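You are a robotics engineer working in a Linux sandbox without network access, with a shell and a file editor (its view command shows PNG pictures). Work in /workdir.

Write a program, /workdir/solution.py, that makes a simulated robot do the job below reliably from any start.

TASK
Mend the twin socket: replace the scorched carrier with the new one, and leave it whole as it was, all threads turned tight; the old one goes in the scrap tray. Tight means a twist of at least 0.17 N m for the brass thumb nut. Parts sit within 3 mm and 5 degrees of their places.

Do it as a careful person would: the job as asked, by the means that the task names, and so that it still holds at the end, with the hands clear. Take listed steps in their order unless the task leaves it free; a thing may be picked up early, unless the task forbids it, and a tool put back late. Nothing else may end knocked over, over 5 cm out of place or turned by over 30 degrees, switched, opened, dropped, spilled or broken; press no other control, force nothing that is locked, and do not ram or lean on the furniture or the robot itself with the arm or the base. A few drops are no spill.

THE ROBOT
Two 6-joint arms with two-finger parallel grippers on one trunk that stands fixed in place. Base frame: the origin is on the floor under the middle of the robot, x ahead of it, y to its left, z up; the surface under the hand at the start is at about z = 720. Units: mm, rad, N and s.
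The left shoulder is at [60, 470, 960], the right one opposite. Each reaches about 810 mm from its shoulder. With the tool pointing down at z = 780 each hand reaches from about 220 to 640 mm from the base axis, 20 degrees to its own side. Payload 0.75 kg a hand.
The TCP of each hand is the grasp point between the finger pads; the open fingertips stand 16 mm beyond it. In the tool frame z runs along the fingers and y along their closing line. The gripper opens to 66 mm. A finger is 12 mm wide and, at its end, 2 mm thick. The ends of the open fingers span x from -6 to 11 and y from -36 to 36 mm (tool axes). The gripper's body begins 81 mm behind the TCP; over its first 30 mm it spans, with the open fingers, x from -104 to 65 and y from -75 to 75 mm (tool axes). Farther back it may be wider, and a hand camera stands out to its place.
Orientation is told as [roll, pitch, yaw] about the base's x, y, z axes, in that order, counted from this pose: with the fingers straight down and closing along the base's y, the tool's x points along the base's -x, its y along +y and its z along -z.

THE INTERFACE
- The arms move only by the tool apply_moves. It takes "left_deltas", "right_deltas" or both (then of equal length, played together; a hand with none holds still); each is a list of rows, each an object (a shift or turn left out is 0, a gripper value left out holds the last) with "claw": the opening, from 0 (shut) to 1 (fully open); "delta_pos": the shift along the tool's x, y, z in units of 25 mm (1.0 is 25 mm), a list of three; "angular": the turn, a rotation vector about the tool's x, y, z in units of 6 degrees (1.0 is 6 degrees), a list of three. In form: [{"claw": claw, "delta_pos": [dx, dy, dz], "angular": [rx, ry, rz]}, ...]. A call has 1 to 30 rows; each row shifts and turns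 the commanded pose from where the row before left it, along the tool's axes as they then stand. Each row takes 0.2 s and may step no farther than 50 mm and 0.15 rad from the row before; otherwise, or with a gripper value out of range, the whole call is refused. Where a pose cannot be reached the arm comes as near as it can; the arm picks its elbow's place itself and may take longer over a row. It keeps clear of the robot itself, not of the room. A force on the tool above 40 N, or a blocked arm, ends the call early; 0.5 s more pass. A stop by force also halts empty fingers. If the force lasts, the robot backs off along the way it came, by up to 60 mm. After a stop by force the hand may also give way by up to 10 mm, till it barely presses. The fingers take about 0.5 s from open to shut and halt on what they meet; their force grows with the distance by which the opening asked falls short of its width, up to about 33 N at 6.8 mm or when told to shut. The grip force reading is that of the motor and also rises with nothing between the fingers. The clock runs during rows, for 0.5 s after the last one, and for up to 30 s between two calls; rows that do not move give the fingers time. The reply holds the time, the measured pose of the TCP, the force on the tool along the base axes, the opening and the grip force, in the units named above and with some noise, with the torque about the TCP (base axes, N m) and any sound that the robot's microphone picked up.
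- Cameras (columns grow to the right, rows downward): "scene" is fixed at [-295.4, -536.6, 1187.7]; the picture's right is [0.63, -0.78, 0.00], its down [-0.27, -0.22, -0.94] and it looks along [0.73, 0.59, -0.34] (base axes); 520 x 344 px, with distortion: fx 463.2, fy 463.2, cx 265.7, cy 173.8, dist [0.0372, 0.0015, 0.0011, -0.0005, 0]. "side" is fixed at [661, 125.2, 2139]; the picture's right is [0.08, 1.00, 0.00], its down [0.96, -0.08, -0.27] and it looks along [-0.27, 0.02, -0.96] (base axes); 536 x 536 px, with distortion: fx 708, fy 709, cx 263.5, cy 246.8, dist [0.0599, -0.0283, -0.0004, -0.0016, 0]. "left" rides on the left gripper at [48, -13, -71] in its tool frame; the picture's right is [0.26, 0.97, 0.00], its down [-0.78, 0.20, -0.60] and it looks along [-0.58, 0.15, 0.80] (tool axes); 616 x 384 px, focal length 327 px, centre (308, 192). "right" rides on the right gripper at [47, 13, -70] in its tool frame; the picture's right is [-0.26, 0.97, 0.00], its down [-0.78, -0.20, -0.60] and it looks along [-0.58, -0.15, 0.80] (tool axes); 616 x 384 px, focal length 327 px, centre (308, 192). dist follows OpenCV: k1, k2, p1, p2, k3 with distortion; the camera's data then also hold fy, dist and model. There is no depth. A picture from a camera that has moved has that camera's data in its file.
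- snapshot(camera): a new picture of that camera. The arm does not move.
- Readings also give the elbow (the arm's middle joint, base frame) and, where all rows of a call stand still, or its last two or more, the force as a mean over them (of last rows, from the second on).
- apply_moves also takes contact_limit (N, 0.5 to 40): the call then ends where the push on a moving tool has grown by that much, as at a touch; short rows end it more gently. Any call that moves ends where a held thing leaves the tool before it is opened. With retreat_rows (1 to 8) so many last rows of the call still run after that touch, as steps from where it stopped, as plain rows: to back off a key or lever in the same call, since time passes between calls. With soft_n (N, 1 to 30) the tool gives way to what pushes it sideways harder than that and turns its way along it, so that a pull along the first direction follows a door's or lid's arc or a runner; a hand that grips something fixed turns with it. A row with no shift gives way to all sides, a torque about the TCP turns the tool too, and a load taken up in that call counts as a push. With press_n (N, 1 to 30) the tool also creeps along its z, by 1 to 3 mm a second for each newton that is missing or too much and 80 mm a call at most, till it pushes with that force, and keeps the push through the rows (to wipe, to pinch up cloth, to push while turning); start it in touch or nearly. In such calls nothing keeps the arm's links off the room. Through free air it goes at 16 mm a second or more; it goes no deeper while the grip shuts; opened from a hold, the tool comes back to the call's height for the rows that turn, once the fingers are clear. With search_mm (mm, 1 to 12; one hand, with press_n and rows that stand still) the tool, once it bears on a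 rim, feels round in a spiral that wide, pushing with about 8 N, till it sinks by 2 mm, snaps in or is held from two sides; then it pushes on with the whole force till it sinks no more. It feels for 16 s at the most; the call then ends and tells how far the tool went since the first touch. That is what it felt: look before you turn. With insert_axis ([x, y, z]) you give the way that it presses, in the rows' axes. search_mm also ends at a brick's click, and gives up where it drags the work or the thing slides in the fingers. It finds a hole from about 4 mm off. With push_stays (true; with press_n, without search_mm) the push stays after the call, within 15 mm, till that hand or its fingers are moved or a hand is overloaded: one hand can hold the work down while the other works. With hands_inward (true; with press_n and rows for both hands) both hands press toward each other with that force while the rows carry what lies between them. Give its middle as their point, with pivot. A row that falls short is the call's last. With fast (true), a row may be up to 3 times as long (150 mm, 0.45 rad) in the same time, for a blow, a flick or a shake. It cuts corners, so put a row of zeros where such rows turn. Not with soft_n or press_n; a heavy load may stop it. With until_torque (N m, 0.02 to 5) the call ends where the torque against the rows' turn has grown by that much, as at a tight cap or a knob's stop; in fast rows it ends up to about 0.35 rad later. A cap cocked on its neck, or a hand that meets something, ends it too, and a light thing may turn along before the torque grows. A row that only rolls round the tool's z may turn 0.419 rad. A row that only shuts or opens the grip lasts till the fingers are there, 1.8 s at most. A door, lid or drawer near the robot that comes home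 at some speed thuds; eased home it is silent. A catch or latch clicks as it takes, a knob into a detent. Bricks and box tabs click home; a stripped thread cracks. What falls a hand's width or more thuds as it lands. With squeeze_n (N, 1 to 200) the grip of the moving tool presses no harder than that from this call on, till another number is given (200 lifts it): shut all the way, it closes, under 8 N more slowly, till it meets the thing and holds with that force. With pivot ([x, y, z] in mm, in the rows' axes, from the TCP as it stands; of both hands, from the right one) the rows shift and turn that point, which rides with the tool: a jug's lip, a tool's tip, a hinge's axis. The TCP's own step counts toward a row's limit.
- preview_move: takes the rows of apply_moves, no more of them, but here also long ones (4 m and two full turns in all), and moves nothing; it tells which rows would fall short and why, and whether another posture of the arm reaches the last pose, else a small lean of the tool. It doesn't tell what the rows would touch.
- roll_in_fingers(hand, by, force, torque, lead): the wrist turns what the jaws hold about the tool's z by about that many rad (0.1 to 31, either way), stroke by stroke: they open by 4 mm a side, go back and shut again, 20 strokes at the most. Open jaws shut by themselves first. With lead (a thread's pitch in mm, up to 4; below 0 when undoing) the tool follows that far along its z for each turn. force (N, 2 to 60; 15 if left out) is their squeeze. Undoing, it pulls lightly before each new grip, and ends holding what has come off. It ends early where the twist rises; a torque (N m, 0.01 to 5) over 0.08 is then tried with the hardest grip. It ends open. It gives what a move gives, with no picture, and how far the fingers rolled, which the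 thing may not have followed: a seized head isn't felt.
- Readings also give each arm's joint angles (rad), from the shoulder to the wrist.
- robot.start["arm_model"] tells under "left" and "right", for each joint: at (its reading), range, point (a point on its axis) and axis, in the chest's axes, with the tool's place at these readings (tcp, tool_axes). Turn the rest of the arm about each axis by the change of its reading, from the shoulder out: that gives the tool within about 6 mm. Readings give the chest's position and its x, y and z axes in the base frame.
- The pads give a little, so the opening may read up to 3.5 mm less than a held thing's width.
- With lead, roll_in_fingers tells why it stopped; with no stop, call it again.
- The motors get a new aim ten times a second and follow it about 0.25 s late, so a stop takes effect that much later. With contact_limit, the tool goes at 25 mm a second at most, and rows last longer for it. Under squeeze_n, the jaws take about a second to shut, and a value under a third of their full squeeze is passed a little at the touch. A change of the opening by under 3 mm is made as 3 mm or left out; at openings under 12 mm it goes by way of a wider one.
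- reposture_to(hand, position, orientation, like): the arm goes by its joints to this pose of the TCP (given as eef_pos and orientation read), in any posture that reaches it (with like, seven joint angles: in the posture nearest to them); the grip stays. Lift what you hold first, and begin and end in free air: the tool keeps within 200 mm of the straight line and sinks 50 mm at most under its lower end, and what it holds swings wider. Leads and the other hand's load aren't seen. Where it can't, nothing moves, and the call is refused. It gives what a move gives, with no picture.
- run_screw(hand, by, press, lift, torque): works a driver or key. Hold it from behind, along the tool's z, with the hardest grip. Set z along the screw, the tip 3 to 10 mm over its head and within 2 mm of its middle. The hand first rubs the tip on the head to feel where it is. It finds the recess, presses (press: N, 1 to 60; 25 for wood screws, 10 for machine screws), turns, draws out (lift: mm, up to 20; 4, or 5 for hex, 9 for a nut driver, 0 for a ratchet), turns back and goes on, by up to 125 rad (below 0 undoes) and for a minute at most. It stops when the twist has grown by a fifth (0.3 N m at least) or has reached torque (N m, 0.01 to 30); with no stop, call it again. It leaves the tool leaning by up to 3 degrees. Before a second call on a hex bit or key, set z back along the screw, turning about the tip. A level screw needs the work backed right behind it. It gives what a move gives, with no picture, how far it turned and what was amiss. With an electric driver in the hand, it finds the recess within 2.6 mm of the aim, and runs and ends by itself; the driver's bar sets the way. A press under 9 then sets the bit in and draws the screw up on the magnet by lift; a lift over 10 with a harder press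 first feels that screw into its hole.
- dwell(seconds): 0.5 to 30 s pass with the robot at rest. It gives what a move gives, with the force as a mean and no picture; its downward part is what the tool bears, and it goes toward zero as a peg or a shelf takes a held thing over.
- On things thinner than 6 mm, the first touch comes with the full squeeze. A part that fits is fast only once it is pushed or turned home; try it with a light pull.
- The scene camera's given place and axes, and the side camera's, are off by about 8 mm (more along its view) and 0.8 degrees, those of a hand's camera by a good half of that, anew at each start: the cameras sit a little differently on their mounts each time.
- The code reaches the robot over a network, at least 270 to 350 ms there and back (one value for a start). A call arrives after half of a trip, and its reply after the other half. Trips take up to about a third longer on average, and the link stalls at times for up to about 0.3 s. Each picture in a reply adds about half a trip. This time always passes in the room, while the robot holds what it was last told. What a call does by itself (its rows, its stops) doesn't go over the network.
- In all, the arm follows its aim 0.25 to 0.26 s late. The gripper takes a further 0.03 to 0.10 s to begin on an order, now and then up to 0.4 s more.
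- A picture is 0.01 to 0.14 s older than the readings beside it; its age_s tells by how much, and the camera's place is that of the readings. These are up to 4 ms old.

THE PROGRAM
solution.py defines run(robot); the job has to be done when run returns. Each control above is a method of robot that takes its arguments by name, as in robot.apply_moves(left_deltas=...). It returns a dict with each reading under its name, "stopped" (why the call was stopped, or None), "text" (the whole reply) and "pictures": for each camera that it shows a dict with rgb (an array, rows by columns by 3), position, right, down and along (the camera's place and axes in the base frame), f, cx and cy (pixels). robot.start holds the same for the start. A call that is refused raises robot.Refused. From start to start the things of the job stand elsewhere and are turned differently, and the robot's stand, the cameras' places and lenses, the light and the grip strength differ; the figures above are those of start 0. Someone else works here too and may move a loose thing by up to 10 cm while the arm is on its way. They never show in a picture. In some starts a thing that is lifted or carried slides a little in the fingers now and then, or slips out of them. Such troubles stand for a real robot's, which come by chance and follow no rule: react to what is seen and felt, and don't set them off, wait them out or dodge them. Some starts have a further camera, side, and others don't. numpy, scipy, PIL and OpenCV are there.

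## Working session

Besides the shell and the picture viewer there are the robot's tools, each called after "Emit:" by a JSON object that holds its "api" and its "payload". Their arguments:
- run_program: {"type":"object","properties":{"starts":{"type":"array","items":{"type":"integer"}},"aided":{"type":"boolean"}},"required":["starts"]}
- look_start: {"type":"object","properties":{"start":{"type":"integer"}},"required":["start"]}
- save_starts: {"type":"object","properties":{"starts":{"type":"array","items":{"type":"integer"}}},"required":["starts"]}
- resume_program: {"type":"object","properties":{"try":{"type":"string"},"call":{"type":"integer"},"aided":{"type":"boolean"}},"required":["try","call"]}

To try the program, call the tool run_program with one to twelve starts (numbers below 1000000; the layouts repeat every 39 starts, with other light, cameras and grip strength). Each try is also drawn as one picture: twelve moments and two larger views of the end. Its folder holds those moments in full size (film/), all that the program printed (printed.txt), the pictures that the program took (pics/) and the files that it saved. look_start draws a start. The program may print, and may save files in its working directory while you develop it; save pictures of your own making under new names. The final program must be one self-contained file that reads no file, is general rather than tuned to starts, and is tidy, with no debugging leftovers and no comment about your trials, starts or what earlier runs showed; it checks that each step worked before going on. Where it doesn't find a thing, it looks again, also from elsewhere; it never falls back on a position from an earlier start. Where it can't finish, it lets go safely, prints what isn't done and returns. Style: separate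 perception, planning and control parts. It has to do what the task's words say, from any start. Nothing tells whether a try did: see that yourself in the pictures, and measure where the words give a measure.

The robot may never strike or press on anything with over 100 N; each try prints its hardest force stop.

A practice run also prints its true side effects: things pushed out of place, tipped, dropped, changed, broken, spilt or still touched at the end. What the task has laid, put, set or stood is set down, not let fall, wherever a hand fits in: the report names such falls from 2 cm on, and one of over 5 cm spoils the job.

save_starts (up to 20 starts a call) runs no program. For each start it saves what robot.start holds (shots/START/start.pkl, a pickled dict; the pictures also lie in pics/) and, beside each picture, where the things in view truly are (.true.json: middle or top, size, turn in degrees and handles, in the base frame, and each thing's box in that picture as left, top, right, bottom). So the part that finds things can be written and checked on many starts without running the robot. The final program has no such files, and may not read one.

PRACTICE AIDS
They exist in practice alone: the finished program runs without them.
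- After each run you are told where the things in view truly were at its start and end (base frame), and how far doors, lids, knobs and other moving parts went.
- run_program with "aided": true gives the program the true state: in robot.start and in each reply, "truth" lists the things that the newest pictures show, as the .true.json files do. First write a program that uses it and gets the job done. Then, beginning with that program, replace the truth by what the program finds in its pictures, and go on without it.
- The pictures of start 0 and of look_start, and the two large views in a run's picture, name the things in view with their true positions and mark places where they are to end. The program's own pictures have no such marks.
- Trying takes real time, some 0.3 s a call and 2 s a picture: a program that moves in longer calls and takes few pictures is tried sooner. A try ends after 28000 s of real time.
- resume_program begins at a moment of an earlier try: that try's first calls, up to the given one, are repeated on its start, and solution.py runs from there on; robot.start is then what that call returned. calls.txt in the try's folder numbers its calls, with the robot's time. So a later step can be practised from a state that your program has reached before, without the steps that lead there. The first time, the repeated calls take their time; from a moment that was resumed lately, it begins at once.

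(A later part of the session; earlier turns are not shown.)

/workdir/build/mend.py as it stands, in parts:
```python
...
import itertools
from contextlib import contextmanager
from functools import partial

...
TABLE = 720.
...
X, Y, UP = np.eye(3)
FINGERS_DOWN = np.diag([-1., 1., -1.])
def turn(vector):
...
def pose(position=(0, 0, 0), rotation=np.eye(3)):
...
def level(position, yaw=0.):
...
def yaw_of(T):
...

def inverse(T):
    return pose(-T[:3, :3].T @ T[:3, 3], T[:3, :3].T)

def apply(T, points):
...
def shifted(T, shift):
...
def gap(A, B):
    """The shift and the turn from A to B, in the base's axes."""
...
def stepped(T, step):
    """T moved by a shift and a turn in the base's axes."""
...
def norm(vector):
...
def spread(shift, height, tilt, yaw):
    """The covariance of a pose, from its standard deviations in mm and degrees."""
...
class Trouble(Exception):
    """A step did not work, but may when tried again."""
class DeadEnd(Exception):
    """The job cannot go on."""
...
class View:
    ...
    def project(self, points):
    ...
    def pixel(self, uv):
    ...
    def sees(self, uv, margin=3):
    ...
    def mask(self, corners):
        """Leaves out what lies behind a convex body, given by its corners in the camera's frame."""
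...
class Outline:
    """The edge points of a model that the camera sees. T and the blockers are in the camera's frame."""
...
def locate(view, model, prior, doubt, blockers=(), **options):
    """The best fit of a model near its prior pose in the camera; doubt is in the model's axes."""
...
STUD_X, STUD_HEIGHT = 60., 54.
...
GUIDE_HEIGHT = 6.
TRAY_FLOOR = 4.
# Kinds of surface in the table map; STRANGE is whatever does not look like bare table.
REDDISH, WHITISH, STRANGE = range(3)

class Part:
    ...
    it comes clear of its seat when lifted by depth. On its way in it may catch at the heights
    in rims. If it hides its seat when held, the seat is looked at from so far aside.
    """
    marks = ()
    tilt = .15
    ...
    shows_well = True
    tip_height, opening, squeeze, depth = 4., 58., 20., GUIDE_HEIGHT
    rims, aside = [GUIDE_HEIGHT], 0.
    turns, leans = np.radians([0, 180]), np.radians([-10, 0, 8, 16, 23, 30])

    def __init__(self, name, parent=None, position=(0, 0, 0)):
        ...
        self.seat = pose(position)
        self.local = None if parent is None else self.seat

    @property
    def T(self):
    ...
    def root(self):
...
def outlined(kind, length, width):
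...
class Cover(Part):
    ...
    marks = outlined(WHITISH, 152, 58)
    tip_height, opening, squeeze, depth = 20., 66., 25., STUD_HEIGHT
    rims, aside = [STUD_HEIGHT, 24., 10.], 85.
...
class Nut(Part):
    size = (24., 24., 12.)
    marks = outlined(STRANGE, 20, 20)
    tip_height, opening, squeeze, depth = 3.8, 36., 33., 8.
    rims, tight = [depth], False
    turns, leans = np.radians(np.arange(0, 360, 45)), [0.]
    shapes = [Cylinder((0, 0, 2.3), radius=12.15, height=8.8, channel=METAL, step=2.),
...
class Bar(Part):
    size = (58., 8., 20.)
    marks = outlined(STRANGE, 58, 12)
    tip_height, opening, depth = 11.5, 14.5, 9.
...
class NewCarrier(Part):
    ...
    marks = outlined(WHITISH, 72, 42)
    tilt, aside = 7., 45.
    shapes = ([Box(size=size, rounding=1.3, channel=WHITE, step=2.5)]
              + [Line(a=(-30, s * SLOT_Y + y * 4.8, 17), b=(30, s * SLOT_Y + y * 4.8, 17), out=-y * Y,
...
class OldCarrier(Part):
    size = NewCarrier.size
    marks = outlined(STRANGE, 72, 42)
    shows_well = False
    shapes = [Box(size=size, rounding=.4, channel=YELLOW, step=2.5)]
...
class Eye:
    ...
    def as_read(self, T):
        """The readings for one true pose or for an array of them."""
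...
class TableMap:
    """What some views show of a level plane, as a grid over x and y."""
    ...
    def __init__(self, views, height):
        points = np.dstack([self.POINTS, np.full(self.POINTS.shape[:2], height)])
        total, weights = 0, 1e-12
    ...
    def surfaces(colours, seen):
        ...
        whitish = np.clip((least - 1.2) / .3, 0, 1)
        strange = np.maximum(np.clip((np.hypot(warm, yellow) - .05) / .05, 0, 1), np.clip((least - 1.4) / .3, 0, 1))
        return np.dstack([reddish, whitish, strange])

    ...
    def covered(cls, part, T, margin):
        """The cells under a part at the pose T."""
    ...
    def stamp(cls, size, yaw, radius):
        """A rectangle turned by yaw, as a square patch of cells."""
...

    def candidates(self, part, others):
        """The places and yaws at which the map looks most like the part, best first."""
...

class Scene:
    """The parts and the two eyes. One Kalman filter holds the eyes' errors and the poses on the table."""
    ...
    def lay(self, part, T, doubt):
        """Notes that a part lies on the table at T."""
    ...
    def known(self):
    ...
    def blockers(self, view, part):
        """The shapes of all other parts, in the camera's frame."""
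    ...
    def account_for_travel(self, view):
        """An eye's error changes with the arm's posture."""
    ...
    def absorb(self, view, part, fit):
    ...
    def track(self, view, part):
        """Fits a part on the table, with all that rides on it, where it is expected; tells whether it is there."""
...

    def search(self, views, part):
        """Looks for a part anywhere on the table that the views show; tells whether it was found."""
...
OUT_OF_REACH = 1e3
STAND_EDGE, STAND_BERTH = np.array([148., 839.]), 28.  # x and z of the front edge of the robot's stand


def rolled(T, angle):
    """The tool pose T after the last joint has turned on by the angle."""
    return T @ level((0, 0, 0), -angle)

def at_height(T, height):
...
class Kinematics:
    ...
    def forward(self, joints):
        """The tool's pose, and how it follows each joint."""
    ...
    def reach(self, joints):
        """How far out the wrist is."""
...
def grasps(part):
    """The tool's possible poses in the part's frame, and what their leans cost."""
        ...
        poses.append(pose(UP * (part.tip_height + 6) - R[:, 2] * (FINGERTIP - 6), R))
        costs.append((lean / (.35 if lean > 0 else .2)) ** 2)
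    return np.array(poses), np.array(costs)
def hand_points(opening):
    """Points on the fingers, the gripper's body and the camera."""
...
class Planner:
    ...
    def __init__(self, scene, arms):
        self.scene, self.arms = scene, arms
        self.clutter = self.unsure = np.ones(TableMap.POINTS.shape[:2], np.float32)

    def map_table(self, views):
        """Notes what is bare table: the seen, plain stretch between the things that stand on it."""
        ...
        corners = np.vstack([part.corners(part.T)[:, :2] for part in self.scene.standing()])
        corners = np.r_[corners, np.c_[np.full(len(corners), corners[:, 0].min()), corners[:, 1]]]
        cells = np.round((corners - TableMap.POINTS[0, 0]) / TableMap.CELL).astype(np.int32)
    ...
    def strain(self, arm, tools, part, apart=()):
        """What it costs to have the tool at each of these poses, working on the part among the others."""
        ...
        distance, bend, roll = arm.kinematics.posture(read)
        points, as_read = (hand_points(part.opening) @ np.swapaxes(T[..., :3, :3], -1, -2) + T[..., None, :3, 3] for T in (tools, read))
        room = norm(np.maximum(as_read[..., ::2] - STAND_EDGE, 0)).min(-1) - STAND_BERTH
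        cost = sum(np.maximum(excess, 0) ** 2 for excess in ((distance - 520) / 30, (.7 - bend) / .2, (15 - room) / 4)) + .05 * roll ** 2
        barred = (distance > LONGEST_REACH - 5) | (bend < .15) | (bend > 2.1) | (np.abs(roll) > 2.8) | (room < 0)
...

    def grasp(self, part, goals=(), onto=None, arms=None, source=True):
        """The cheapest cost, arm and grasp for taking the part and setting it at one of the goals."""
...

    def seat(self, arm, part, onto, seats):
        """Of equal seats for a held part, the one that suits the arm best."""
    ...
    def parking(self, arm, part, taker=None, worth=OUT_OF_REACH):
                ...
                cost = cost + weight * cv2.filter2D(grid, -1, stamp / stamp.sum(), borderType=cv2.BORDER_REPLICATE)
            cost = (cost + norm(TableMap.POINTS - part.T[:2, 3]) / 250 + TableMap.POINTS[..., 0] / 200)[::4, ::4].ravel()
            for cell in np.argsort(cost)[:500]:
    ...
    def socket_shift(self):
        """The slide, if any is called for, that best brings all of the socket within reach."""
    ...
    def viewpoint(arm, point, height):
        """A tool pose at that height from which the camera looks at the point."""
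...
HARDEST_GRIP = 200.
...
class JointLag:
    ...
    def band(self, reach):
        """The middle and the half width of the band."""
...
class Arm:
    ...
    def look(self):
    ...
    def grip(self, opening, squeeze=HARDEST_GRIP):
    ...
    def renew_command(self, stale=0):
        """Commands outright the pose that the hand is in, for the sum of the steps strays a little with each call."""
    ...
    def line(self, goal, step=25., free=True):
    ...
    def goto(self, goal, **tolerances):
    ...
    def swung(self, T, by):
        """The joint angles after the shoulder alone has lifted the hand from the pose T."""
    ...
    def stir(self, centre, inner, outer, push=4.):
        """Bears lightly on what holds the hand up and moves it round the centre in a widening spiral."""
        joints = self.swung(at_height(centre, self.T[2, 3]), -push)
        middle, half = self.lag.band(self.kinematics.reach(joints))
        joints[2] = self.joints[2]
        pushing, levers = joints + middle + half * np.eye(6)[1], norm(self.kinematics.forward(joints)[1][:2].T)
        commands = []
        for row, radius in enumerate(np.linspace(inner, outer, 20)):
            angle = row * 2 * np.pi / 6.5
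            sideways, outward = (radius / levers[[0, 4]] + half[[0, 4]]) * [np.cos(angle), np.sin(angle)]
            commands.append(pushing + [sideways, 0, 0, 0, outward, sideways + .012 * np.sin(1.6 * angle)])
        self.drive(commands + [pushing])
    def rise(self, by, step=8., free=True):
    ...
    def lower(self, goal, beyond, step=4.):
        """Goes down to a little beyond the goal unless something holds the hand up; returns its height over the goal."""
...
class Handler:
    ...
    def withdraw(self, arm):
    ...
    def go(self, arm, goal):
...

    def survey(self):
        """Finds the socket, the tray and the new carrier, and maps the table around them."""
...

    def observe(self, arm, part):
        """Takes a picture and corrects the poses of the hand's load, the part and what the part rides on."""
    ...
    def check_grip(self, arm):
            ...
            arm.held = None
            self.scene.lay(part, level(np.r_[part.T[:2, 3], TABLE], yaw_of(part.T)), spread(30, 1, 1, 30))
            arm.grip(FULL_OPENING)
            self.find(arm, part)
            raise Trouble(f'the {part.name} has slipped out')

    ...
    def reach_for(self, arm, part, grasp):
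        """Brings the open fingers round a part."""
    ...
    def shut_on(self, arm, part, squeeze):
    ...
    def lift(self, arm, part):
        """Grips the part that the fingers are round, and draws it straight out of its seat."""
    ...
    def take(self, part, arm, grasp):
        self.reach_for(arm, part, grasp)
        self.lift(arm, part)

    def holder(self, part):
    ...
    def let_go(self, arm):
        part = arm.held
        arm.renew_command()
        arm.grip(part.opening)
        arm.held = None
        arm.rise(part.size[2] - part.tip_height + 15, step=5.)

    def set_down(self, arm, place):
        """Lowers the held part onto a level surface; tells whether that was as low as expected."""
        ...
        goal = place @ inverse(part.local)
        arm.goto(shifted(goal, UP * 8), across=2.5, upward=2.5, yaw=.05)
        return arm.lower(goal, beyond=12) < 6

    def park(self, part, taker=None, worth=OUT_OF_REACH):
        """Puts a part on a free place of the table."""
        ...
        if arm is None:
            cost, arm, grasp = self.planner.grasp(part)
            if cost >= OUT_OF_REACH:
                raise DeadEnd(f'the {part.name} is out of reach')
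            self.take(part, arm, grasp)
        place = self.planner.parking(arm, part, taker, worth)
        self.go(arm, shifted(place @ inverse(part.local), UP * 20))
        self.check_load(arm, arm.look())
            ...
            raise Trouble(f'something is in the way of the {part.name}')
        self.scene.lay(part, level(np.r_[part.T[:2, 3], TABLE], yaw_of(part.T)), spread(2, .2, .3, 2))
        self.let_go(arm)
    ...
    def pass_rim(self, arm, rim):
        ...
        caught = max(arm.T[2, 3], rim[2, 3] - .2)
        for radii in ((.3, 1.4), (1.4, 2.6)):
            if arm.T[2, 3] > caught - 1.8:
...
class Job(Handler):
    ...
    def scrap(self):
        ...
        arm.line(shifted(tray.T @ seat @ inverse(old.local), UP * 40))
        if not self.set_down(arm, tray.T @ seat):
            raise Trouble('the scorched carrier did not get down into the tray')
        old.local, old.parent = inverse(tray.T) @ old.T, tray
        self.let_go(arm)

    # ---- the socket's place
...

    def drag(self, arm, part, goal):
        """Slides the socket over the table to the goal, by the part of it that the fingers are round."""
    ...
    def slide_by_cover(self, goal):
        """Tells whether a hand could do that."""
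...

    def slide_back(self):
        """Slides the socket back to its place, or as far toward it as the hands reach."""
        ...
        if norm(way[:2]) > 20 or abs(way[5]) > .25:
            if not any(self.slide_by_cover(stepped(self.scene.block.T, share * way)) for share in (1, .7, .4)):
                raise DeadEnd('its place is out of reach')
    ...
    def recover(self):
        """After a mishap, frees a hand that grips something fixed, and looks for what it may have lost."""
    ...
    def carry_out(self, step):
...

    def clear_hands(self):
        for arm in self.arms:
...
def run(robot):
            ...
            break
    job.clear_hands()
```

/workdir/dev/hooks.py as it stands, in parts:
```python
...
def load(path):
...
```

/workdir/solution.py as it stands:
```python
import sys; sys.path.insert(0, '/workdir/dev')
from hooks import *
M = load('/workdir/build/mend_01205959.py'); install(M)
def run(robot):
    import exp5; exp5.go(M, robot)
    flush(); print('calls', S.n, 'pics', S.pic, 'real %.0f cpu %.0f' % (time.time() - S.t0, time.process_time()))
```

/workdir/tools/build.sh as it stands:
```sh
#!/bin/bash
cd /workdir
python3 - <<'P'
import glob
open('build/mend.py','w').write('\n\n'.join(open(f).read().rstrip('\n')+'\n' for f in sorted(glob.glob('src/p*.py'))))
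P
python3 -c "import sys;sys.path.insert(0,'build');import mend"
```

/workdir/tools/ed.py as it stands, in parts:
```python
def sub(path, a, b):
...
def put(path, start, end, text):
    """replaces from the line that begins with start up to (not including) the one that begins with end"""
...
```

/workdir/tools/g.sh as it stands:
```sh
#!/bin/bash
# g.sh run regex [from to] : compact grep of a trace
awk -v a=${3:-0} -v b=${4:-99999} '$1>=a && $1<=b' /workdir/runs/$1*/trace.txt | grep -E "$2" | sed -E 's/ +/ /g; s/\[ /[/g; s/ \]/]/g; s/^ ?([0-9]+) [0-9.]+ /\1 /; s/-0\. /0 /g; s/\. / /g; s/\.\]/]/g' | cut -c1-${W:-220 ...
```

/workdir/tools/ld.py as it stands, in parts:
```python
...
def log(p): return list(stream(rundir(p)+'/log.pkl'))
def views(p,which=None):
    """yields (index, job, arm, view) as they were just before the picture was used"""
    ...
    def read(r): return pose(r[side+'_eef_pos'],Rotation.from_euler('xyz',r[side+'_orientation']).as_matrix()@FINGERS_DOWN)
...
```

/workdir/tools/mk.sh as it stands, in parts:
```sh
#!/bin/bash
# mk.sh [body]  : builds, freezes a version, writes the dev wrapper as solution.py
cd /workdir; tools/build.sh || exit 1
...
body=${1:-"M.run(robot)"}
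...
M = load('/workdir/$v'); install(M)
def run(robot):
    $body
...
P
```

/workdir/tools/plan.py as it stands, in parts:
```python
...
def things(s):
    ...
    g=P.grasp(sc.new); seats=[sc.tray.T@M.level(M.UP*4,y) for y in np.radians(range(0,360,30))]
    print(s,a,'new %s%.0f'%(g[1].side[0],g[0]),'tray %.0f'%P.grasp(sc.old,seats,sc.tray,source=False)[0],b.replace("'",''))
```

```bash
cd /workdir && W=190 tools/g.sh 027_start24 "look|track|measure" 370 392 | sed -E 's/ F \[.*//; s/eye \[[^]]*\]//' ; python3 - <<'E'
exec(open('tools/ld.py').read())
for n,c,k,r in log('027_start24'):
    if n in (333,350,377,391,416,438,470,500):
        print(n,[(t['name'][:9],t.get('yaw'),t.get('centre')) for t in r.get('truth',[]) if t['name'] in('socket block','new carrier','contact bar')])
E
```

```text
372 look 47 l at [480.8 151.2 796.8] q7 -0.68
372 measure contact bar ok 0.76/63 d [0.2 0 -0.8 -0.6 -0.2 0] local [1.1 0 27.3] TRUE [485, 146, 780] y-75 t0 err [-4.6 5.7 -0.5] 0.2
372 track socket ok 0.79/132 d [-0.2 -0.1 0 0 0 0]  TRUE [478, 143, 757] y-75 t0 err [-4 5.2 -0] 0.3
372 measure new carrier ok 0.84/92 d [0 0.1 0 0 0 0] local [0.2 0.3 20] TRUE [478, 143, 748] y-75 t0 err [-4.3 5.3 0.5] 0.3
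377 look 48 l at [484.5 149.3 787.8] q7 -0.70
377 measure contact bar ok 0.73/64 d [-0.3 0.2 1 0.1 0.1 -0.1] local [0.7 -0.2 26.4] TRUE [489, 144, 771] y-75 t1 err [-4.8 5.2 0.5] 0.0
377 track socket ok 0.80/115 d [-0.1 0 0 0 0 -0.1]  TRUE [478, 143, 757] y-75 t0 err [-3.9 5.1 -0] 0.2
377 measure new carrier ok 0.83/80 d [0.2 0 0 0 0 0.1] local [0 0.3 20] TRUE [478, 143, 748] y-75 t0 err [-4.2 5.1 0.5] 0.3
388 look 49 l at [487.8 148.1 789.9] q7 -0.68
388 measure contact bar ok 0.72/64 d [0 0 0.3 -0.1 -0.3 -0.1] local [0.7 0 26] TRUE [493, 143, 774] y-74 t0 err [-5.1 5.1 -0.2] -0.6
388 track socket ok 0.84/106 d [-0.2 -0.1 0 0 0 -0.1]  TRUE [478, 143, 757] y-75 t0 err [-3.8 5 -0] 0.1
388 measure new carrier ok 0.85/75 d [0 0 0 0 0 -0] local [0 0.2 20] TRUE [478, 142, 748] y-75 t0 err [-4 5.9 0.5] 0.2
391 look 50 l at [484.8 149.8 787.1] q7 -0.68
391 measure contact bar ok 0.78/64 d [0.1 0.2 0 -0.1 -0.3 -0] local [0.7 -0.2 26] TRUE [490, 144, 771] y-74 t0 err [-5.2 5.7 0.1] -0.6
391 track socket ok 0.80/115 d [0.1 0 0 0 0 0]  TRUE [478, 143, 757] y-75 t0 err [-3.9 5.1 -0] 0.1
391 measure new carrier ok 0.83/80 d [-0.1 0 0 0 0 -0.1] local [0.1 0.3 20] TRUE [478, 142, 748] y-75 t0 err [-4.2 6 0.5] 0.1
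333 [('socket bl', -75.0, [477.0, 142.0, 757.0]), ('new carri', -75.0, [479.0, 141.0, 759.0])]
350 [('socket bl', -75.0, [478.0, 143.0, 757.0]), ('new carri', -75.0, [478.0, 143.0, 748.0]), ('contact b', -45.0, [287.0, -2.0, 738.0]), ('contact b', -45.0, [301.0, 11.0, 738.0])]
377 [('socket bl', -75.0, [478.0, 143.0, 757.0]), ('new carri', -75.0, [478.0, 143.0, 748.0]), ('contact b', -75.0, [489.0, 144.0, 771.0])]
391 [('socket bl', -75.0, [478.0, 143.0, 757.0]), ('new carri', -75.0, [478.0, 142.0, 748.0]), ('contact b', -74.0, [490.0, 144.0, 771.0])]
416 [('socket bl', -75.0, [478.0, 143.0, 757.0]), ('new carri', -75.0, [478.0, 142.0, 748.0]), ('contact b', -74.0, [490.0, 144.0, 771.0])]
438 [('socket bl', -75.0, [478.0, 143.0, 757.0]), ('new carri', -75.0, [479.0, 142.0, 748.0]), ('contact b', -74.0, [489.0, 145.0, 771.0])]
470 [('socket bl', -75.0, [478.0, 143.0, 757.0]), ('new carri', -75.0, [479.0, 142.0, 748.0]), ('contact b', -75.0, [489.0, 144.0, 767.0])]
500 [('socket bl', -75.0, [479.0, 142.0, 757.0]), ('new carri', -75.0, [480.0, 141.0, 748.0]), ('contact b', -75.0, [489.0, 144.0, 758.0])]
```

```bash
cd /workdir && cat > tools/ins.py <<'E'
"""ins.py RUN : per insertion, the attempts: d = dip, s = stir, | = new attempt; and the turning of nuts"""
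import sys,glob,re
for d in sorted(glob.glob('/workdir/runs/%s*'%sys.argv[1]),key=lambda d:int(d.split('start')[-1])):
    out=[]
    for l in open(d+'/trace.txt'):
        w=l.split()
        if len(w)<3: continue
        if w[2]=='>fit': out.append(w[3][:3]+':')
        elif w[2]=='>aim' and out and out[-1][-1]!=':': out[-1]+='|'
        elif w[2] in('dip','stir') and out: out[-1]+=w[2][0]
    print(d.split('_')[-1],' '.join(out))
E
python3 tools/ins.py 027; W=150 tools/g.sh 027_start24 "stroke|wrenched|measure thumb|dip|stir" 760 900 | sed -E 's/l at [^]]*\] q7 [-0-9.]* F [^]]*\]//; s/TRUE/T/g; s/d \[[^]]*\] local//' | cut -c1-120 | head -40
```

```text
start0 new: new:
start6 new:
start19 new:dss con:dss|ds con:ds cov:ddd thu:d thu:dss
start20 new:ds con:ds con:ds cov:ddss|dddss thu:d thu:ds
start21 new:dss con:d con:d cov:ddsd thu:d thu:ds
start24 new:dss con:dss|dss|dss|dss|dss|dss con:dss|dss|dss|ds con:d cov:ddss|ddss|ddsd thu:dss|dss|dss|d thu:dss
start29 new:dss|d con:ds con:d cov:ddd thu:dss thu: thu:
start33 new:
760 dip [-1.3 -0.1 3.7 -0.3 0.4 -0.1] Fz 4 T [489, 88, 797] y-52 t1 er
766 measure thumb nut ok 0.81/73  [-59.7 -0.4 65.1] T [489, 89, 792] y-52 t0 err [-4.1 5.1 -0.9] -22.0
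778 measure thumb nut ok 0.74/74  [-59.5 -0.5 65.7] T [489, 89, 792] y-52 t0 err [-4 5.3 -0.3] -22.1
783 stroke 5 False  Mz -0.02 w 36.3 T [486, 88, 792] y31 t0 e T [471, 146, 757] y-75 t0
789 stroke 6 False  Mz -0.02 w 36.1 T [486, 88, 791] y119 t0 T [471, 146, 757] y-76 t0
797 stroke 8 False  Mz 0.03 w 36.1 T [487, 86, 790] y-151 t0 T [472, 145, 757] y-76 t0
802 stroke 5 False  Mz 0.02 w 36.1 T [488, 87, 789] y-62 t0 T [473, 145, 757] y-75 t0
803 measure thumb nut ok 0.81/74  [-60.1 0.1 62.6] T [488, 87, 789] y-62 t0 err [-3.4 6.6 -0.3] -12.1
807 stroke 4 False  Mz -0.01 w 36.1 T [488, 86, 789] y27 t0 e T [473, 144, 757] y-76 t0
818 stroke 11 False  Mz 0.02 w 36.1 T [487, 86, 788] y117 t0 T [473, 144, 757] y-76 t0
850 wrenched 32 0.00 T [489, 86, 787] y-159 t0 T [474, 144, 757] y-76 t0
851 measure thumb nut ok 0.82/70  [-60.1 0.1 60.3] T [489, 86, 787] y-159 t0 err [-4.4 6.3 -0.6] 84.6
881 wrenched 30 0.00 T [488, 86, 786] y-62 t0 T [473, 144, 757] y-76 t0
882 measure thumb nut ok 0.79/70  [-60.1 0.1 59.7] T [488, 86, 786] y-62 t0 err [-3.7 6.4 -0.3] -12.5
894 wrenched 12 1.00 T [488, 86, 786] y-71 t0 T [474, 144, 757] y-76 t0
895 measure thumb nut ok 0.76/70  [-59.9 -0.1 59.5] T [488, 86, 786] y-71 t0 err [-3.6 7 -0.5] -3.9
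```

```bash
cd /workdir && cat > /tmp/ko2.py <<'E'
import pickle,numpy as np
from scipy.optimize import least_squares
np.set_printoptions(precision=1,suppress=True,linewidth=200)
S=[s for s in pickle.load(open('/tmp/ko.pkl','rb')) if s[3] and s[3]<305];R=np.array([s[0] for s in S]);z=np.array([s[2] for s in S]);xb=np.array([s[3] for s in S])
def room(p,dx=0):
    c=p[2:].reshape(-1,4);c=np.r_[c,c*[1,-1,1,1]];P=np.einsum('kij,nj->kni',R,c[:,:3])+np.c_[xb+dx,0*z,z][:,None]
    return (np.linalg.norm(np.maximum(P[...,::2]-p[:2],0),axis=-1)-c[:,3]).min(1)
p=np.r_[150,823,6,37,-45,55,0,40,-88,66,-106,1,-120,45,67,8,-79,25.]
r=least_squares(lambda p:np.r_[room(p),.3*(p[0]-150)],p,loss='soft_l1',f_scale=2);p=r.x.round();e=room(p)
print(p,e.std(),np.percentile(e,[0,2,10,50,90,98,100]))
for k in np.argsort(-e)[:5]: print('%.1f'%e[k],np.array(S[k][1:]))
E
python3 /tmp/ko2.py
cat > /tmp/col.py <<'E'
exec(open('tools/ld.py').read())
out={}
for run in ('027_start19','027_start20','027_start21','027_start24','027_start29'):
  for i,job,arm,v in views(run,range(20,60,3)):
    sc=job.scene;col=cv2.GaussianBlur(v.rgb,(0,0),1.);seen=col.reshape(-1,3)[~v.blind.ravel()]
    grey=seen[(np.ptp(seen,axis=1)<.25*seen.max(1))&(seen.max(1)>35)];g0=np.median(grey,0)
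    for p,pts in [(n,[(8,0,11),(-8,0,11),(0,8,11),(0,-8,11)]) for n in sc.nuts]+[(b,[(12,0,20),(-12,0,20)]) for b in sc.bars if sc.cover.parent is None]+[(sc.old,[(0,0,17),(33,0,17)])]*(sc.cover.parent is None)+[(sc.block,[(80,40,20),(-80,-40,20)]),(sc.tray,[(0,0,4)])]:
        P=apply(inverse(v.camera)@p.T,np.array(pts,float));uv=v.project(P)
        for u,ok in zip(uv,v.sees(uv,8)&(P[:,2]>30)):
            if ok: r,g,b=(col[v.pixel(u)]+6)/(g0+6);out.setdefault(p.name,[]).append([(r-g)/(r+g),(g-b)/(g+b),max(r,g,b)])
for k,a in out.items(): print(k,len(a),*[n+str(np.percentile(np.array(a)[:,i],[10,30,50,70,90]).round(2).tolist()) for i,n in enumerate(('warm','yellow','max'))])
E
python3 /tmp/col.py
```

```text
[ 170.  829.    8.   39.  -44.   32.   -1.   42.  -88.   43.  -86.   -3. -113.   36.   48.   -0.  -84.   24.] 2.98608177308858 [-9.3 -6.2 -3.9 -0.   3.   6.3 14.7]
14.7 [408.7 790.5 195.   14.4  36.6 -21.2]
13.0 [136.8 787.1 205.   16.7  38.2  -1.8]
12.2 [308.9 782.5 225.  211.5   0.2   6.7]
11.7 [400.5 797.5 204.   13.7  34.8   0. ]
10.5 [166.9 770.9 215.  203.4 -13.1  -0. ]
thumb nut 176 warm[-0.01, -0.0, 0.08, 0.12, 0.13] yellow[-0.01, 0.08, 0.36, 0.44, 0.49] max[0.56, 0.85, 1.46, 2.08, 2.35]
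socket 31 warm[-0.01, 0.21, 0.22, 0.23, 0.24] yellow[-0.0, 0.13, 0.14, 0.15, 0.16] max[1.09, 1.38, 1.51, 1.69, 1.97]
contact bar 74 warm[-0.01, 0.06, 0.1, 0.12, 0.13] yellow[0.03, 0.39, 0.44, 0.46, 0.49] max[0.66, 1.09, 1.63, 2.08, 2.45]
scorched carrier 31 warm[-0.0, 0.02, 0.05, 0.06, 0.07] yellow[-0.01, -0.0, 0.06, 0.1, 0.11] max[0.34, 0.51, 0.87, 1.31, 1.79]
scrap tray 4 warm[0.02, 0.03, 0.04, 0.09, 0.29] yellow[0.02, 0.03, 0.03, 0.05, 0.09] max[0.25, 0.31, 0.8, 1.32, 1.58]
```

```bash
cd /workdir && cat > /tmp/cov.py <<'E'
exec(open('tools/ld.py').read())
B=np.array([(8,39,-44,32),(8,-39,-44,32),(0,42,-88,43),(0,-42,-88,43),(-86,0,-113,36),(48,0,-84,24.)])
def minx(yaw,skews,leans,tip):
    best=400
    for t,s,l in itertools.product((0,180),skews,leans):
        R=turn(UP*np.radians(yaw+t+s))@FINGERS_DOWN@turn(Y*np.radians(l));p=UP*(720+tip+6)-R[:,2]*11
        for x in range(150,300,2):
            P=B[:,:3]@R.T+p+X*x
            if (norm(np.maximum(P[:,::2]-[170,829],0))-B[:,3]).min()>3: best=min(best,x);break
    return best
for name,sk,le,tip in(('plain',[0],[-10,0,16,30],4),('skew',[0,-35,35],[-10,0,16,30],4),('cover',[0],[-10,0,16,30],20)):
    print(name,[(y,minx(y,sk,le,tip)) for y in (0,20,40,55,70,80,90)])
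E
python3 /tmp/cov.py
```

```text
plain [(0, 192), (20, 200), (40, 216), (55, 226), (70, 240), (80, 250), (90, 260)]
skew [(0, 192), (20, 196), (40, 192), (55, 200), (70, 212), (80, 220), (90, 226)]
cover [(0, 186), (20, 200), (40, 216), (55, 226), (70, 240), (80, 250), (90, 256)]
```

```bash
cd /workdir && cat > /tmp/e3.py <<'E'
exec(open('tools/ed.py').read())
# ---- scene
sub('p2',"REDDISH, WHITISH, STRANGE = range(3)","REDDISH, WHITISH, BRASSY, STRANGE = range(4)")
sub('p2',"""    in rims. If it hides its seat when held, the seat is looked at from so far aside.
""","""    in rims. If it hides its seat when held, the seat is looked at from so far aside.
    The hand may have one of the turns and leans; the jaws can turn a loose part by one of the skews.
""")
sub('p2',"tip_height, opening, squeeze, depth = 4., 58., 20., GUIDE_HEIGHT","tip_height, opening, squeeze, depth = 4., 66., 20., GUIDE_HEIGHT")
sub('p2',"""    turns, leans = np.radians([0, 180]), np.radians([-10, 0, 8, 16, 23, 30])
""","""    turns, leans, skews = np.radians([0, 180]), np.radians([-10, 0, 8, 16, 23, 30]), [0.]
    easy_lean = .35
""")
sub('p2',"""        self.local = None if parent is None else self.seat
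""","""        self.local = None if parent is None else self.seat
        self.failed_grasps = []
""")
sub('p2',"tip_height, opening, squeeze, depth = 20., 66., 25., STUD_HEIGHT","tip_height, squeeze, depth = 20., 25., STUD_HEIGHT")
sub('p2',"marks = outlined(STRANGE, 20, 20)","marks = outlined(BRASSY, 20, 20)")
sub('p2',"turns, leans = np.radians(np.arange(0, 360, 45)), [0.]","turns, leans, easy_lean = np.radians(np.arange(0, 360, 45)), np.radians([0, 16, 30]), .12")
sub('p2',"marks = outlined(STRANGE, 58, 12)","marks = outlined(BRASSY, 58, 12)")
sub('p2',"    tilt, aside = 7., 45.\n","    tilt, aside, skews = 7., 45., np.radians([0, -35, -20, 20, 35])\n")
sub('p2',"""    size = NewCarrier.size
    marks = outlined(STRANGE, 72, 42)
""","""    size, skews = NewCarrier.size, NewCarrier.skews
    marks = outlined(STRANGE, 72, 42)
""")
sub('p2',"""    \"\"\"What some views show of a level plane, as a grid over x and y.\"\"\"""","""    \"\"\"What some views show at a height, which may differ from cell to cell, as a grid over x and y.\"\"\"""")
sub('p2',"np.full(self.POINTS.shape[:2], height)","np.broadcast_to(height, self.POINTS.shape[:2])")
sub('p2',"""        strange = np.maximum(""","""        brassy = np.clip((yellow - .2) / .12, 0, 1) * np.clip((.2 - warm) / .05, 0, 1)
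        strange = np.maximum(""")
sub('p2',"np.dstack([reddish, whitish, strange])","np.dstack([reddish, whitish, brassy, strange])")
put('p2',"    def candidates(self","class Scene:",'''    def candidates(self, part, others, where):
        """The cells and yaws at which the map looks most like the part, and how much; others are known things."""
        kinds = self.kinds.copy()
        for other in others:
            for kind in (other.marks[0][0], STRANGE):
                kinds[..., kind][self.covered(other, other.T, 6)] = 0
        yaws, scores = np.radians(np.arange(0, 180, 6)), []
        for yaw in yaws:
            score = 0
            for kind, outer, inner, weight in part.marks:
                ring = self.stamp(outer, yaw, norm(outer) / 2) - self.stamp(inner, yaw, norm(outer) / 2)
                score = score + cv2.filter2D(kinds[..., kind], -1, ring * weight / ring.sum(), borderType=cv2.BORDER_CONSTANT)
            scores.append(score)
        best, found = np.max(scores, axis=0) * where, []
        while len(found) < 4 and best.max() > .15:
            cell = np.unravel_index(best.argmax(), best.shape)
            found.append((cell, yaws[np.argmax(scores, axis=0)[cell]], best[cell]))
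            best[norm(self.POINTS - self.POINTS[cell]) < max(20, part.size[1] / 2)] = 0
        return found


''')
put('p2',"    def search(self",None,'''    def search(self, views, part, where, dropped=False):
        """Looks for a part in those cells of the table; a dropped one may lie on others. Tells whether it was found."""
        family = self.family(part)
        others = [other for other in self.known() if other not in family and other.root.parent is None]
        floor, model, found = np.full(where.shape, TABLE), self.model(part), []
        for other in others if dropped else ():
            top = other.T[2, 3] + (TRAY_FLOOR if other is self.tray else other.size[2])
            floor = np.maximum(floor, top * TableMap.covered(other, other.T, 0))
        for eye in {view.eye: None for view in views}:
            own = [view for view in views if view.eye is eye]
            for cell, yaw, likeness in TableMap(own, floor + .8 * part.size[2]).candidates(part, others, where):
                if part.local is not None and np.cos(yaw - yaw_of(part.T)) < 0:
                    yaw += np.pi
                T = level(np.r_[TableMap.POINTS[cell], floor[cell]], yaw)
                height, tilt = (4 + .2 * (floor[cell] - TABLE), 9) if dropped else (.2 + part.tilt / 2, part.tilt)
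                view = max(own, key=lambda view: len(Outline(view, model, inverse(view.camera) @ T).points) / norm(gap(T, view.camera)[:3]))
                fit = locate(view, model, inverse(view.camera) @ T, spread(7, 6 + height / 2, max(3, tilt), 5), self.blockers(view, part))
                T = view.camera @ fit.T
                if fit.good and fit.share > .55 and np.degrees(np.arccos(min(T[2, 2], 1))) < 12 + 1.3 * tilt:
                    T = level(np.r_[T[:2, 3], floor[cell] + part.tilt / 2], yaw_of(T))
                    found.append((fit.score * (.5 + likeness), fit, view, T, spread(100, height, tilt, 30)))
        if found:
            _, fit, view, T, doubt = max(found, key=lambda option: option[0])
            self.lay(part, T, doubt)
            self.account_for_travel(view)
            self.absorb(view, part, fit)
        return bool(found)
''')
# ---- planning
put('p3',"STAND_EDGE, STAND_BERTH","\n\ndef rolled",'''
# The robot keeps these balls on its hands (centre and radius) off the edge of its stand (x and z).
HAND_BALLS = np.array([(8, 39, -44, 32), (8, -39, -44, 32), (0, 42, -88, 43), (0, -42, -88, 43), (-86, 0, -113, 36), (48, 0, -84, 24)])
STAND_EDGE = np.array([170., 829.])
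''')
sub('p3',"costs.append((lean / (.35 if lean > 0 else .2)) ** 2)","costs.append((lean / part.easy_lean) ** 2 * (1 if lean > 0 else 3))")
sub('p3',"""        points, as_read = (hand_points(part.opening) @ np.swapaxes(T[..., :3, :3], -1, -2) + T[..., None, :3, 3] for T in (tools, read))
        room = norm(np.maximum(as_read[..., ::2] - STAND_EDGE, 0)).min(-1) - STAND_BERTH
""","""        points, balls = (local @ np.swapaxes(T[..., :3, :3], -1, -2) + T[..., None, :3, 3]
                         for local, T in ((hand_points(part.opening), tools), (HAND_BALLS[:, :3], read)))
        room = (norm(np.maximum(balls[..., ::2] - STAND_EDGE, 0)) - HAND_BALLS[:, 3]).min(-1)
""")
put('p3',"    def grasp(self","    def seat(self",'''    def grasp(self, part, goals=(), onto=None, source=True):
        """The cheapest cost, arm and grasp for taking the part and setting it at one of the goals."""
        poses, leaning = grasps(part)
        options = []
        for arm, skew in itertools.product(self.arms, part.skews if source and part.parent is None else [0.]):
            cost, askew = leaning + 10 * abs(skew), level((0, 0, 0), skew) @ poses
            if source:
                cost += self.strain(arm, part.T @ askew, part, [part.root])
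                cost += 5 * sum(np.isclose(askew, failed).all((1, 2)) for failed in part.failed_grasps)
            if len(goals):
                cost += self.strain(arm, np.array(goals)[:, None] @ poses, part, [part.root, onto.root]).min(0)
            options.append((cost.min(), arm, askew[cost.argmin()]))
        return min(options, key=lambda option: option[0])

''')
sub('p3',"""        self.clutter = self.unsure = np.ones(TableMap.POINTS.shape[:2], np.float32)
""","""        self.clutter = self.unsure = np.ones(TableMap.POINTS.shape[:2], np.float32)
        self.range = np.any([norm(TableMap.POINTS - arm.kinematics.shoulder[:2]) < 660 for arm in arms], axis=0)
""")
sub('p3',"corners = np.r_[corners, np.c_[np.full(len(corners), corners[:, 0].min()), corners[:, 1]]]","corners = np.r_[corners - [45, 0], np.c_[np.full(len(corners), STAND_EDGE[0] + 60), corners[:, 1]]]")
sub('p3',"cost = (cost + norm(TableMap.POINTS - part.T[:2, 3]) / 250 + TableMap.POINTS[..., 0] / 200)[::4, ::4].ravel()",
 "cost = (cost + norm(TableMap.POINTS - part.T[:2, 3]) / 250 + ((TableMap.POINTS[..., 0] - 340) / 70) ** 2)[::4, ::4].ravel()")
# ---- control
put('p4',"        joints = self.swung(at_height(centre","        commands = []\n        for row, radius",'''        joints = self.swung(at_height(centre, self.T[2, 3]), -push)
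        middle, half = self.lag.band(self.kinematics.reach(joints))
        pushing, levers = joints + middle + half * [0, 1, .6, 0, 0, 0], norm(self.kinematics.forward(joints)[1][:2].T)
''')
sub('p4',".012 * np.sin(1.6 * angle)",".018 * np.sin(1.6 * angle)")
# ---- job
sub('p5',"for radii in ((.3, 1.4), (1.4, 2.6)):","for radii in ((.6, 2.), (2., 3.4)):")
put('p5',"    def survey(self","    def observe(self",'''    def view_from(self, arm, goal):
        self.go(arm, goal)
        view, load = arm.look(), arm.held
        if load is not None:
            corners = load.corners(load.local)
            view.mask(apply(arm.eye.mount, np.r_[corners, corners + load.local[:3, 2] * load.height]))
        return view

    def sweep(self, missing, dropped=False):
        """Looks over the whole table, from new places each round, till the parts are found; returns the views."""
        views = []
        for middle, yaw in ((20, 0), (-60, .5), (100, -.5)):
            for arm, x in itertools.product(self.arms, (160, 260, 360, 450)):
                place = level((x, middle + .53 * arm.kinematics.shoulder[1], 1060), yaw)
                views.append(self.view_from(arm, place @ pose(rotation=FINGERS_DOWN)))
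            missing = [part for part in missing if not self.scene.search(views, part, self.planner.range, dropped)]
            if not missing:
                return views
        raise DeadEnd(f'the {missing[0].name} was not found')

    def survey(self):
        """Finds the socket, the tray and the new carrier, and maps the table around them."""
        scene = self.scene
        for arm in sorted(self.arms, key=lambda arm: abs(arm.T[1, 3])):
            self.withdraw(arm)
        views = self.sweep([scene.block, scene.tray, scene.new])
        for arm in self.arms[::-1]:
            views.append(self.view_from(arm, self.planner.viewpoint(arm, scene.block.T[:3, 3], 950)))
            scene.track(views[-1], scene.block) or scene.search(views[-1:], scene.block, self.planner.range)
        self.planner.map_table(views)

    def find(self, arm, part, dropped=False):
        """Looks round the place where a part was last, ever wider, till it shows."""
        views, place = [], part.T[:3, 3]
        near = norm(TableMap.POINTS - place[:2]) < 140
        for height, shifts in ((930, [(0, 0)]), (980, [(-80, 0), (30, 80), (30, -80)]), (1050, [(-120, 130), (-120, -130), (60, 0)])):
            views += [self.view_from(arm, self.planner.viewpoint(arm, place + np.r_[shift, 0], height)) for shift in shifts]
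            if self.scene.search(views, part, near, dropped):
                return
        self.sweep([part], dropped=True)

''')
sub('p5',"""            self.find(arm, part)
            raise Trouble(f'the {part.name} has slipped out')""","""            self.find(arm, part, dropped=True)
            raise Trouble(f'the {part.name} has slipped out')""")
sub('p5',"""        self.reach_for(arm, part, grasp)
        self.lift(arm, part)
""","""        part.failed_grasps.append(grasp)
        self.reach_for(arm, part, grasp)
        self.lift(arm, part)
        part.failed_grasps.clear()
""")
sub('p5',"""        arm.renew_command()
        arm.grip(part.opening)
        arm.held = None
""","""        arm.renew_command()
        arm.grip(min(part.size[1] + 15, part.opening))
        arm.held = None
""")
sub('p5',"""            cost, arm, grasp = self.planner.grasp(part)
            if cost >= OUT_OF_REACH:
                raise DeadEnd(f'the {part.name} is out of reach')
""","""            cost, arm, grasp = self.planner.grasp(part)
            if cost >= OUT_OF_REACH and part.parent is self.scene.old:
                return self.park(part.parent)
            if cost >= OUT_OF_REACH:
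                raise DeadEnd(f'the {part.name} is out of reach')
""")
sub('p5',"""    def set_down(self, arm, place):""","""    def set_down(self, arm, place, leeway=6.):""")
sub('p5',"return arm.lower(goal, beyond=12) < 6","return arm.lower(goal, beyond=12) < leeway")
sub('p5',"""        arm.goto(shifted(goal, UP * 8), across""","""        arm.goto(shifted(goal, UP * (leeway + 2)), across""")
sub('p5',"if not self.set_down(arm, tray.T @ seat):","if not self.set_down(arm, tray.T @ seat, leeway=14.):")
E
python3 /tmp/e3.py && tools/build.sh && sed -i 's/P.grasp(sc.old,seats,sc.tray,source=False)/P.grasp(sc.old,seats,sc.tray,source=False)/' tools/plan.py && python3 tools/plan.py 0 6 15 21 25 26 29 33 | tr -d "'"
cat > tools/surv.py <<'E'
"""replays the survey search on logged runs"""
exec(open('tools/ld.py').read())
for d in sorted(sum([glob.glob('/workdir/runs/%s*'%a) for a in sys.argv[1:]],[])):
    run=d.split('/')[-1]
    try: V=list(views(run,range(1,9)))
    except Exception as e: continue
    if len(V)<8: continue
    job=V[-1][1];sc=job.scene;vs=[]
    for i,j,a,v in V:
        v.eye=[x for x in job.arms if x.side==a.side][0].eye; vs.append(v)
    tr={}
    for n,c,k,r in log(run)[:60]:
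        for t in r.get('truth',[]):
            if 'centre' in t: tr.setdefault(t['name'],t)
    where=np.any([norm(TableMap.POINTS-a.kinematics.shoulder[:2])<660 for a in job.arms],axis=0);out=[]
    for p,n in((sc.block,'socket block'),(sc.tray,'scrap tray'),(sc.new,'new carrier')):
        ok=sc.search(vs,p,where);out.append('%s %s'%(n[:6],(p.T[:2,3]-tr[n]['centre'][:2]).round() if ok and n in tr else ok))
    print(run,*out)
E
python3 tools/surv.py 025 027
```

```text
0 nuts [l558, r553] cover/old/bar r2 r2 r2 r2 new l0 tray 0 
6 nuts [l548, r568] cover/old/bar l2 l2 l1 l2 new l4 tray 0 
15 nuts [l464, l553] cover/old/bar l0 l0 l0 l0 new l1 tray 0 
21 nuts [l462, l529] cover/old/bar l0 l0 l0 l0 new l2 tray 0 
25 nuts [l466, l542] cover/old/bar l0 l0 l0 l0 new l1 tray 0 
26 nuts [l307, l409] cover/old/bar l0 l0 l0 l0 new l1 tray 0 
29 nuts [l353, l460] cover/old/bar l1067 l1077 l1112 l1034 new l1 tray 0 -> [42.  0.] by nuts 1067 nuts [l374, l477] cover/old/bar l0 l0 l0 l0 (2s)
33 nuts [l572, l630] cover/old/bar l3 l3 l3 l4 new l1 tray 0 -> [-44.  37.] by cover 3 nuts [l517, l572] cover/old/bar l0 l0 l0 l1 (2s)
025_start12 socket [1. 3.] scrap  [ 30. -10.] new ca [-2.  4.]
025_start17 socket [-0.  9.] scrap  [-3. 12.] new ca [-15.  11.]
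025_start28 socket [-4.  5.] scrap  [29.  3.] new ca [-15.   4.]
025_start29 socket [ 0. -4.] scrap  [30.  7.] new ca [6. 4.]
025_start38 socket [ 2. -2.] scrap  [ 4. -4.] new ca [2. 1.]
025_start7 socket [8. 4.] scrap  [14. 19.] new ca [-5.  9.]
027_start0 socket [ 3. -0.] scrap  [-1. -1.] new ca [-11. -23.]
027_start19 socket [3. 3.] scrap  [43. -4.] new ca [6. 5.]
027_start20 socket [ 2. -4.] scrap  [ 2. -8.] new ca [-19.  -8.]
027_start21 socket [-8. -5.] scrap  [19.  2.] new ca [  8. -13.]
027_start24 socket [-1. -1.] scrap  [13.  5.] new ca [-1.  4.]
027_start29 socket [ 1. -4.] scrap  [30.  7.] new ca [6. 3.]
027_start33 socket [6. 3.] scrap  [8. 6.] new ca [7. 1.]
027_start6 socket [-14.   5.] scrap  [-8. 10.] new ca [ 2. -5.]
```

```bash
cd /workdir && cat > /tmp/e4.py <<'E'
exec(open('tools/ed.py').read())
sub('p0',"from contextlib import contextmanager\n","from contextlib import contextmanager, suppress\n")
put('p5',"    def drag(self","    def slide_back(self",'''    def slide(self, handle, goal):
        """Slides the socket over the table to the goal, by one of its parts; tells whether a hand could do that."""
        block = self.scene.block
        cost, arm, grasp = self.planner.grasp(handle, [goal @ handle.local], block)
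        if cost >= OUT_OF_REACH or handle.parent is not block:
            return False
        self.reach_for(arm, handle, grasp)
        with self.pushing():
            self.shut_on(arm, handle, HARDEST_GRIP)
            held = inverse(arm.T) @ block.T
            try:
                arm.line(goal @ inverse(held), 4., free=False)
            finally:
                self.scene.lay(block, on_table(arm.T @ held), spread(5, .2, .2, 8))
            arm.renew_command()
            arm.grip(handle.opening)
            arm.rise(handle.size[2] + 10)
            self.observe(arm, block)
        return True

    def slide_near(self):
        """Slides the socket to where the hands can work on all of it, if it is not there."""
        block = self.scene.block
        for _ in range(3):
            goal = shifted(block.T, self.planner.socket_shift())
            if norm(gap(block.T, goal)) < 1:
                return
            if not self.slide(self.scene.cover, goal):
                for nut in self.scene.nuts:
                    self.slide(nut, shifted(block.T, gap(block.T @ nut.seat, goal @ nut.seat)[:3]))

''')
sub('p5',"self.slide_by_cover(stepped(self.scene.block.T, share * way))","self.slide(self.scene.cover, stepped(self.scene.block.T, share * way))")
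sub('p0',"def inverse(T):",'''def on_table(T):
    return level(np.r_[T[:2, 3], TABLE], yaw_of(T))


def inverse(T):''')
sub('p5',"level(np.r_[part.T[:2, 3], TABLE], yaw_of(part.T)), spread(30","on_table(part.T), spread(30")
sub('p5',"level(np.r_[part.T[:2, 3], TABLE], yaw_of(part.T)), spread(2,","on_table(part.T), spread(2,")
sub('p5',"""        old.local, old.parent = inverse(tray.T) @ old.T, tray
        self.let_go(arm)
""","""        self.scene.lay(old, shifted(on_table(old.T), UP * TRAY_FLOOR), spread(3, 2, 2, 3))
        self.let_go(arm)
        arm.rise(50, step=20.)
        self.observe(arm, tray)
        if norm(gap(tray.T, old.T)[:2]) > 35:
            raise Trouble('the scorched carrier is not in the tray')
        old.local, old.parent = inverse(tray.T) @ old.T, tray
""")
put('p5',"    def clear_hands(self","def run(robot)",'''    def clear_hand(self, arm):
        self.recover()
        if arm.held is not None:
            self.park(arm.held)
        self.withdraw(arm)

    def finish(self):
        """Puts down whatever a hand still holds, and draws both hands back."""
        for arm in self.arms:
            with suppress(DeadEnd):
                self.carry_out(partial(self.clear_hand, arm))


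''')
sub('p5',"job.clear_hands()","job.finish()")
E
python3 /tmp/e4.py && tools/mk.sh
```

```text
(no output)
```

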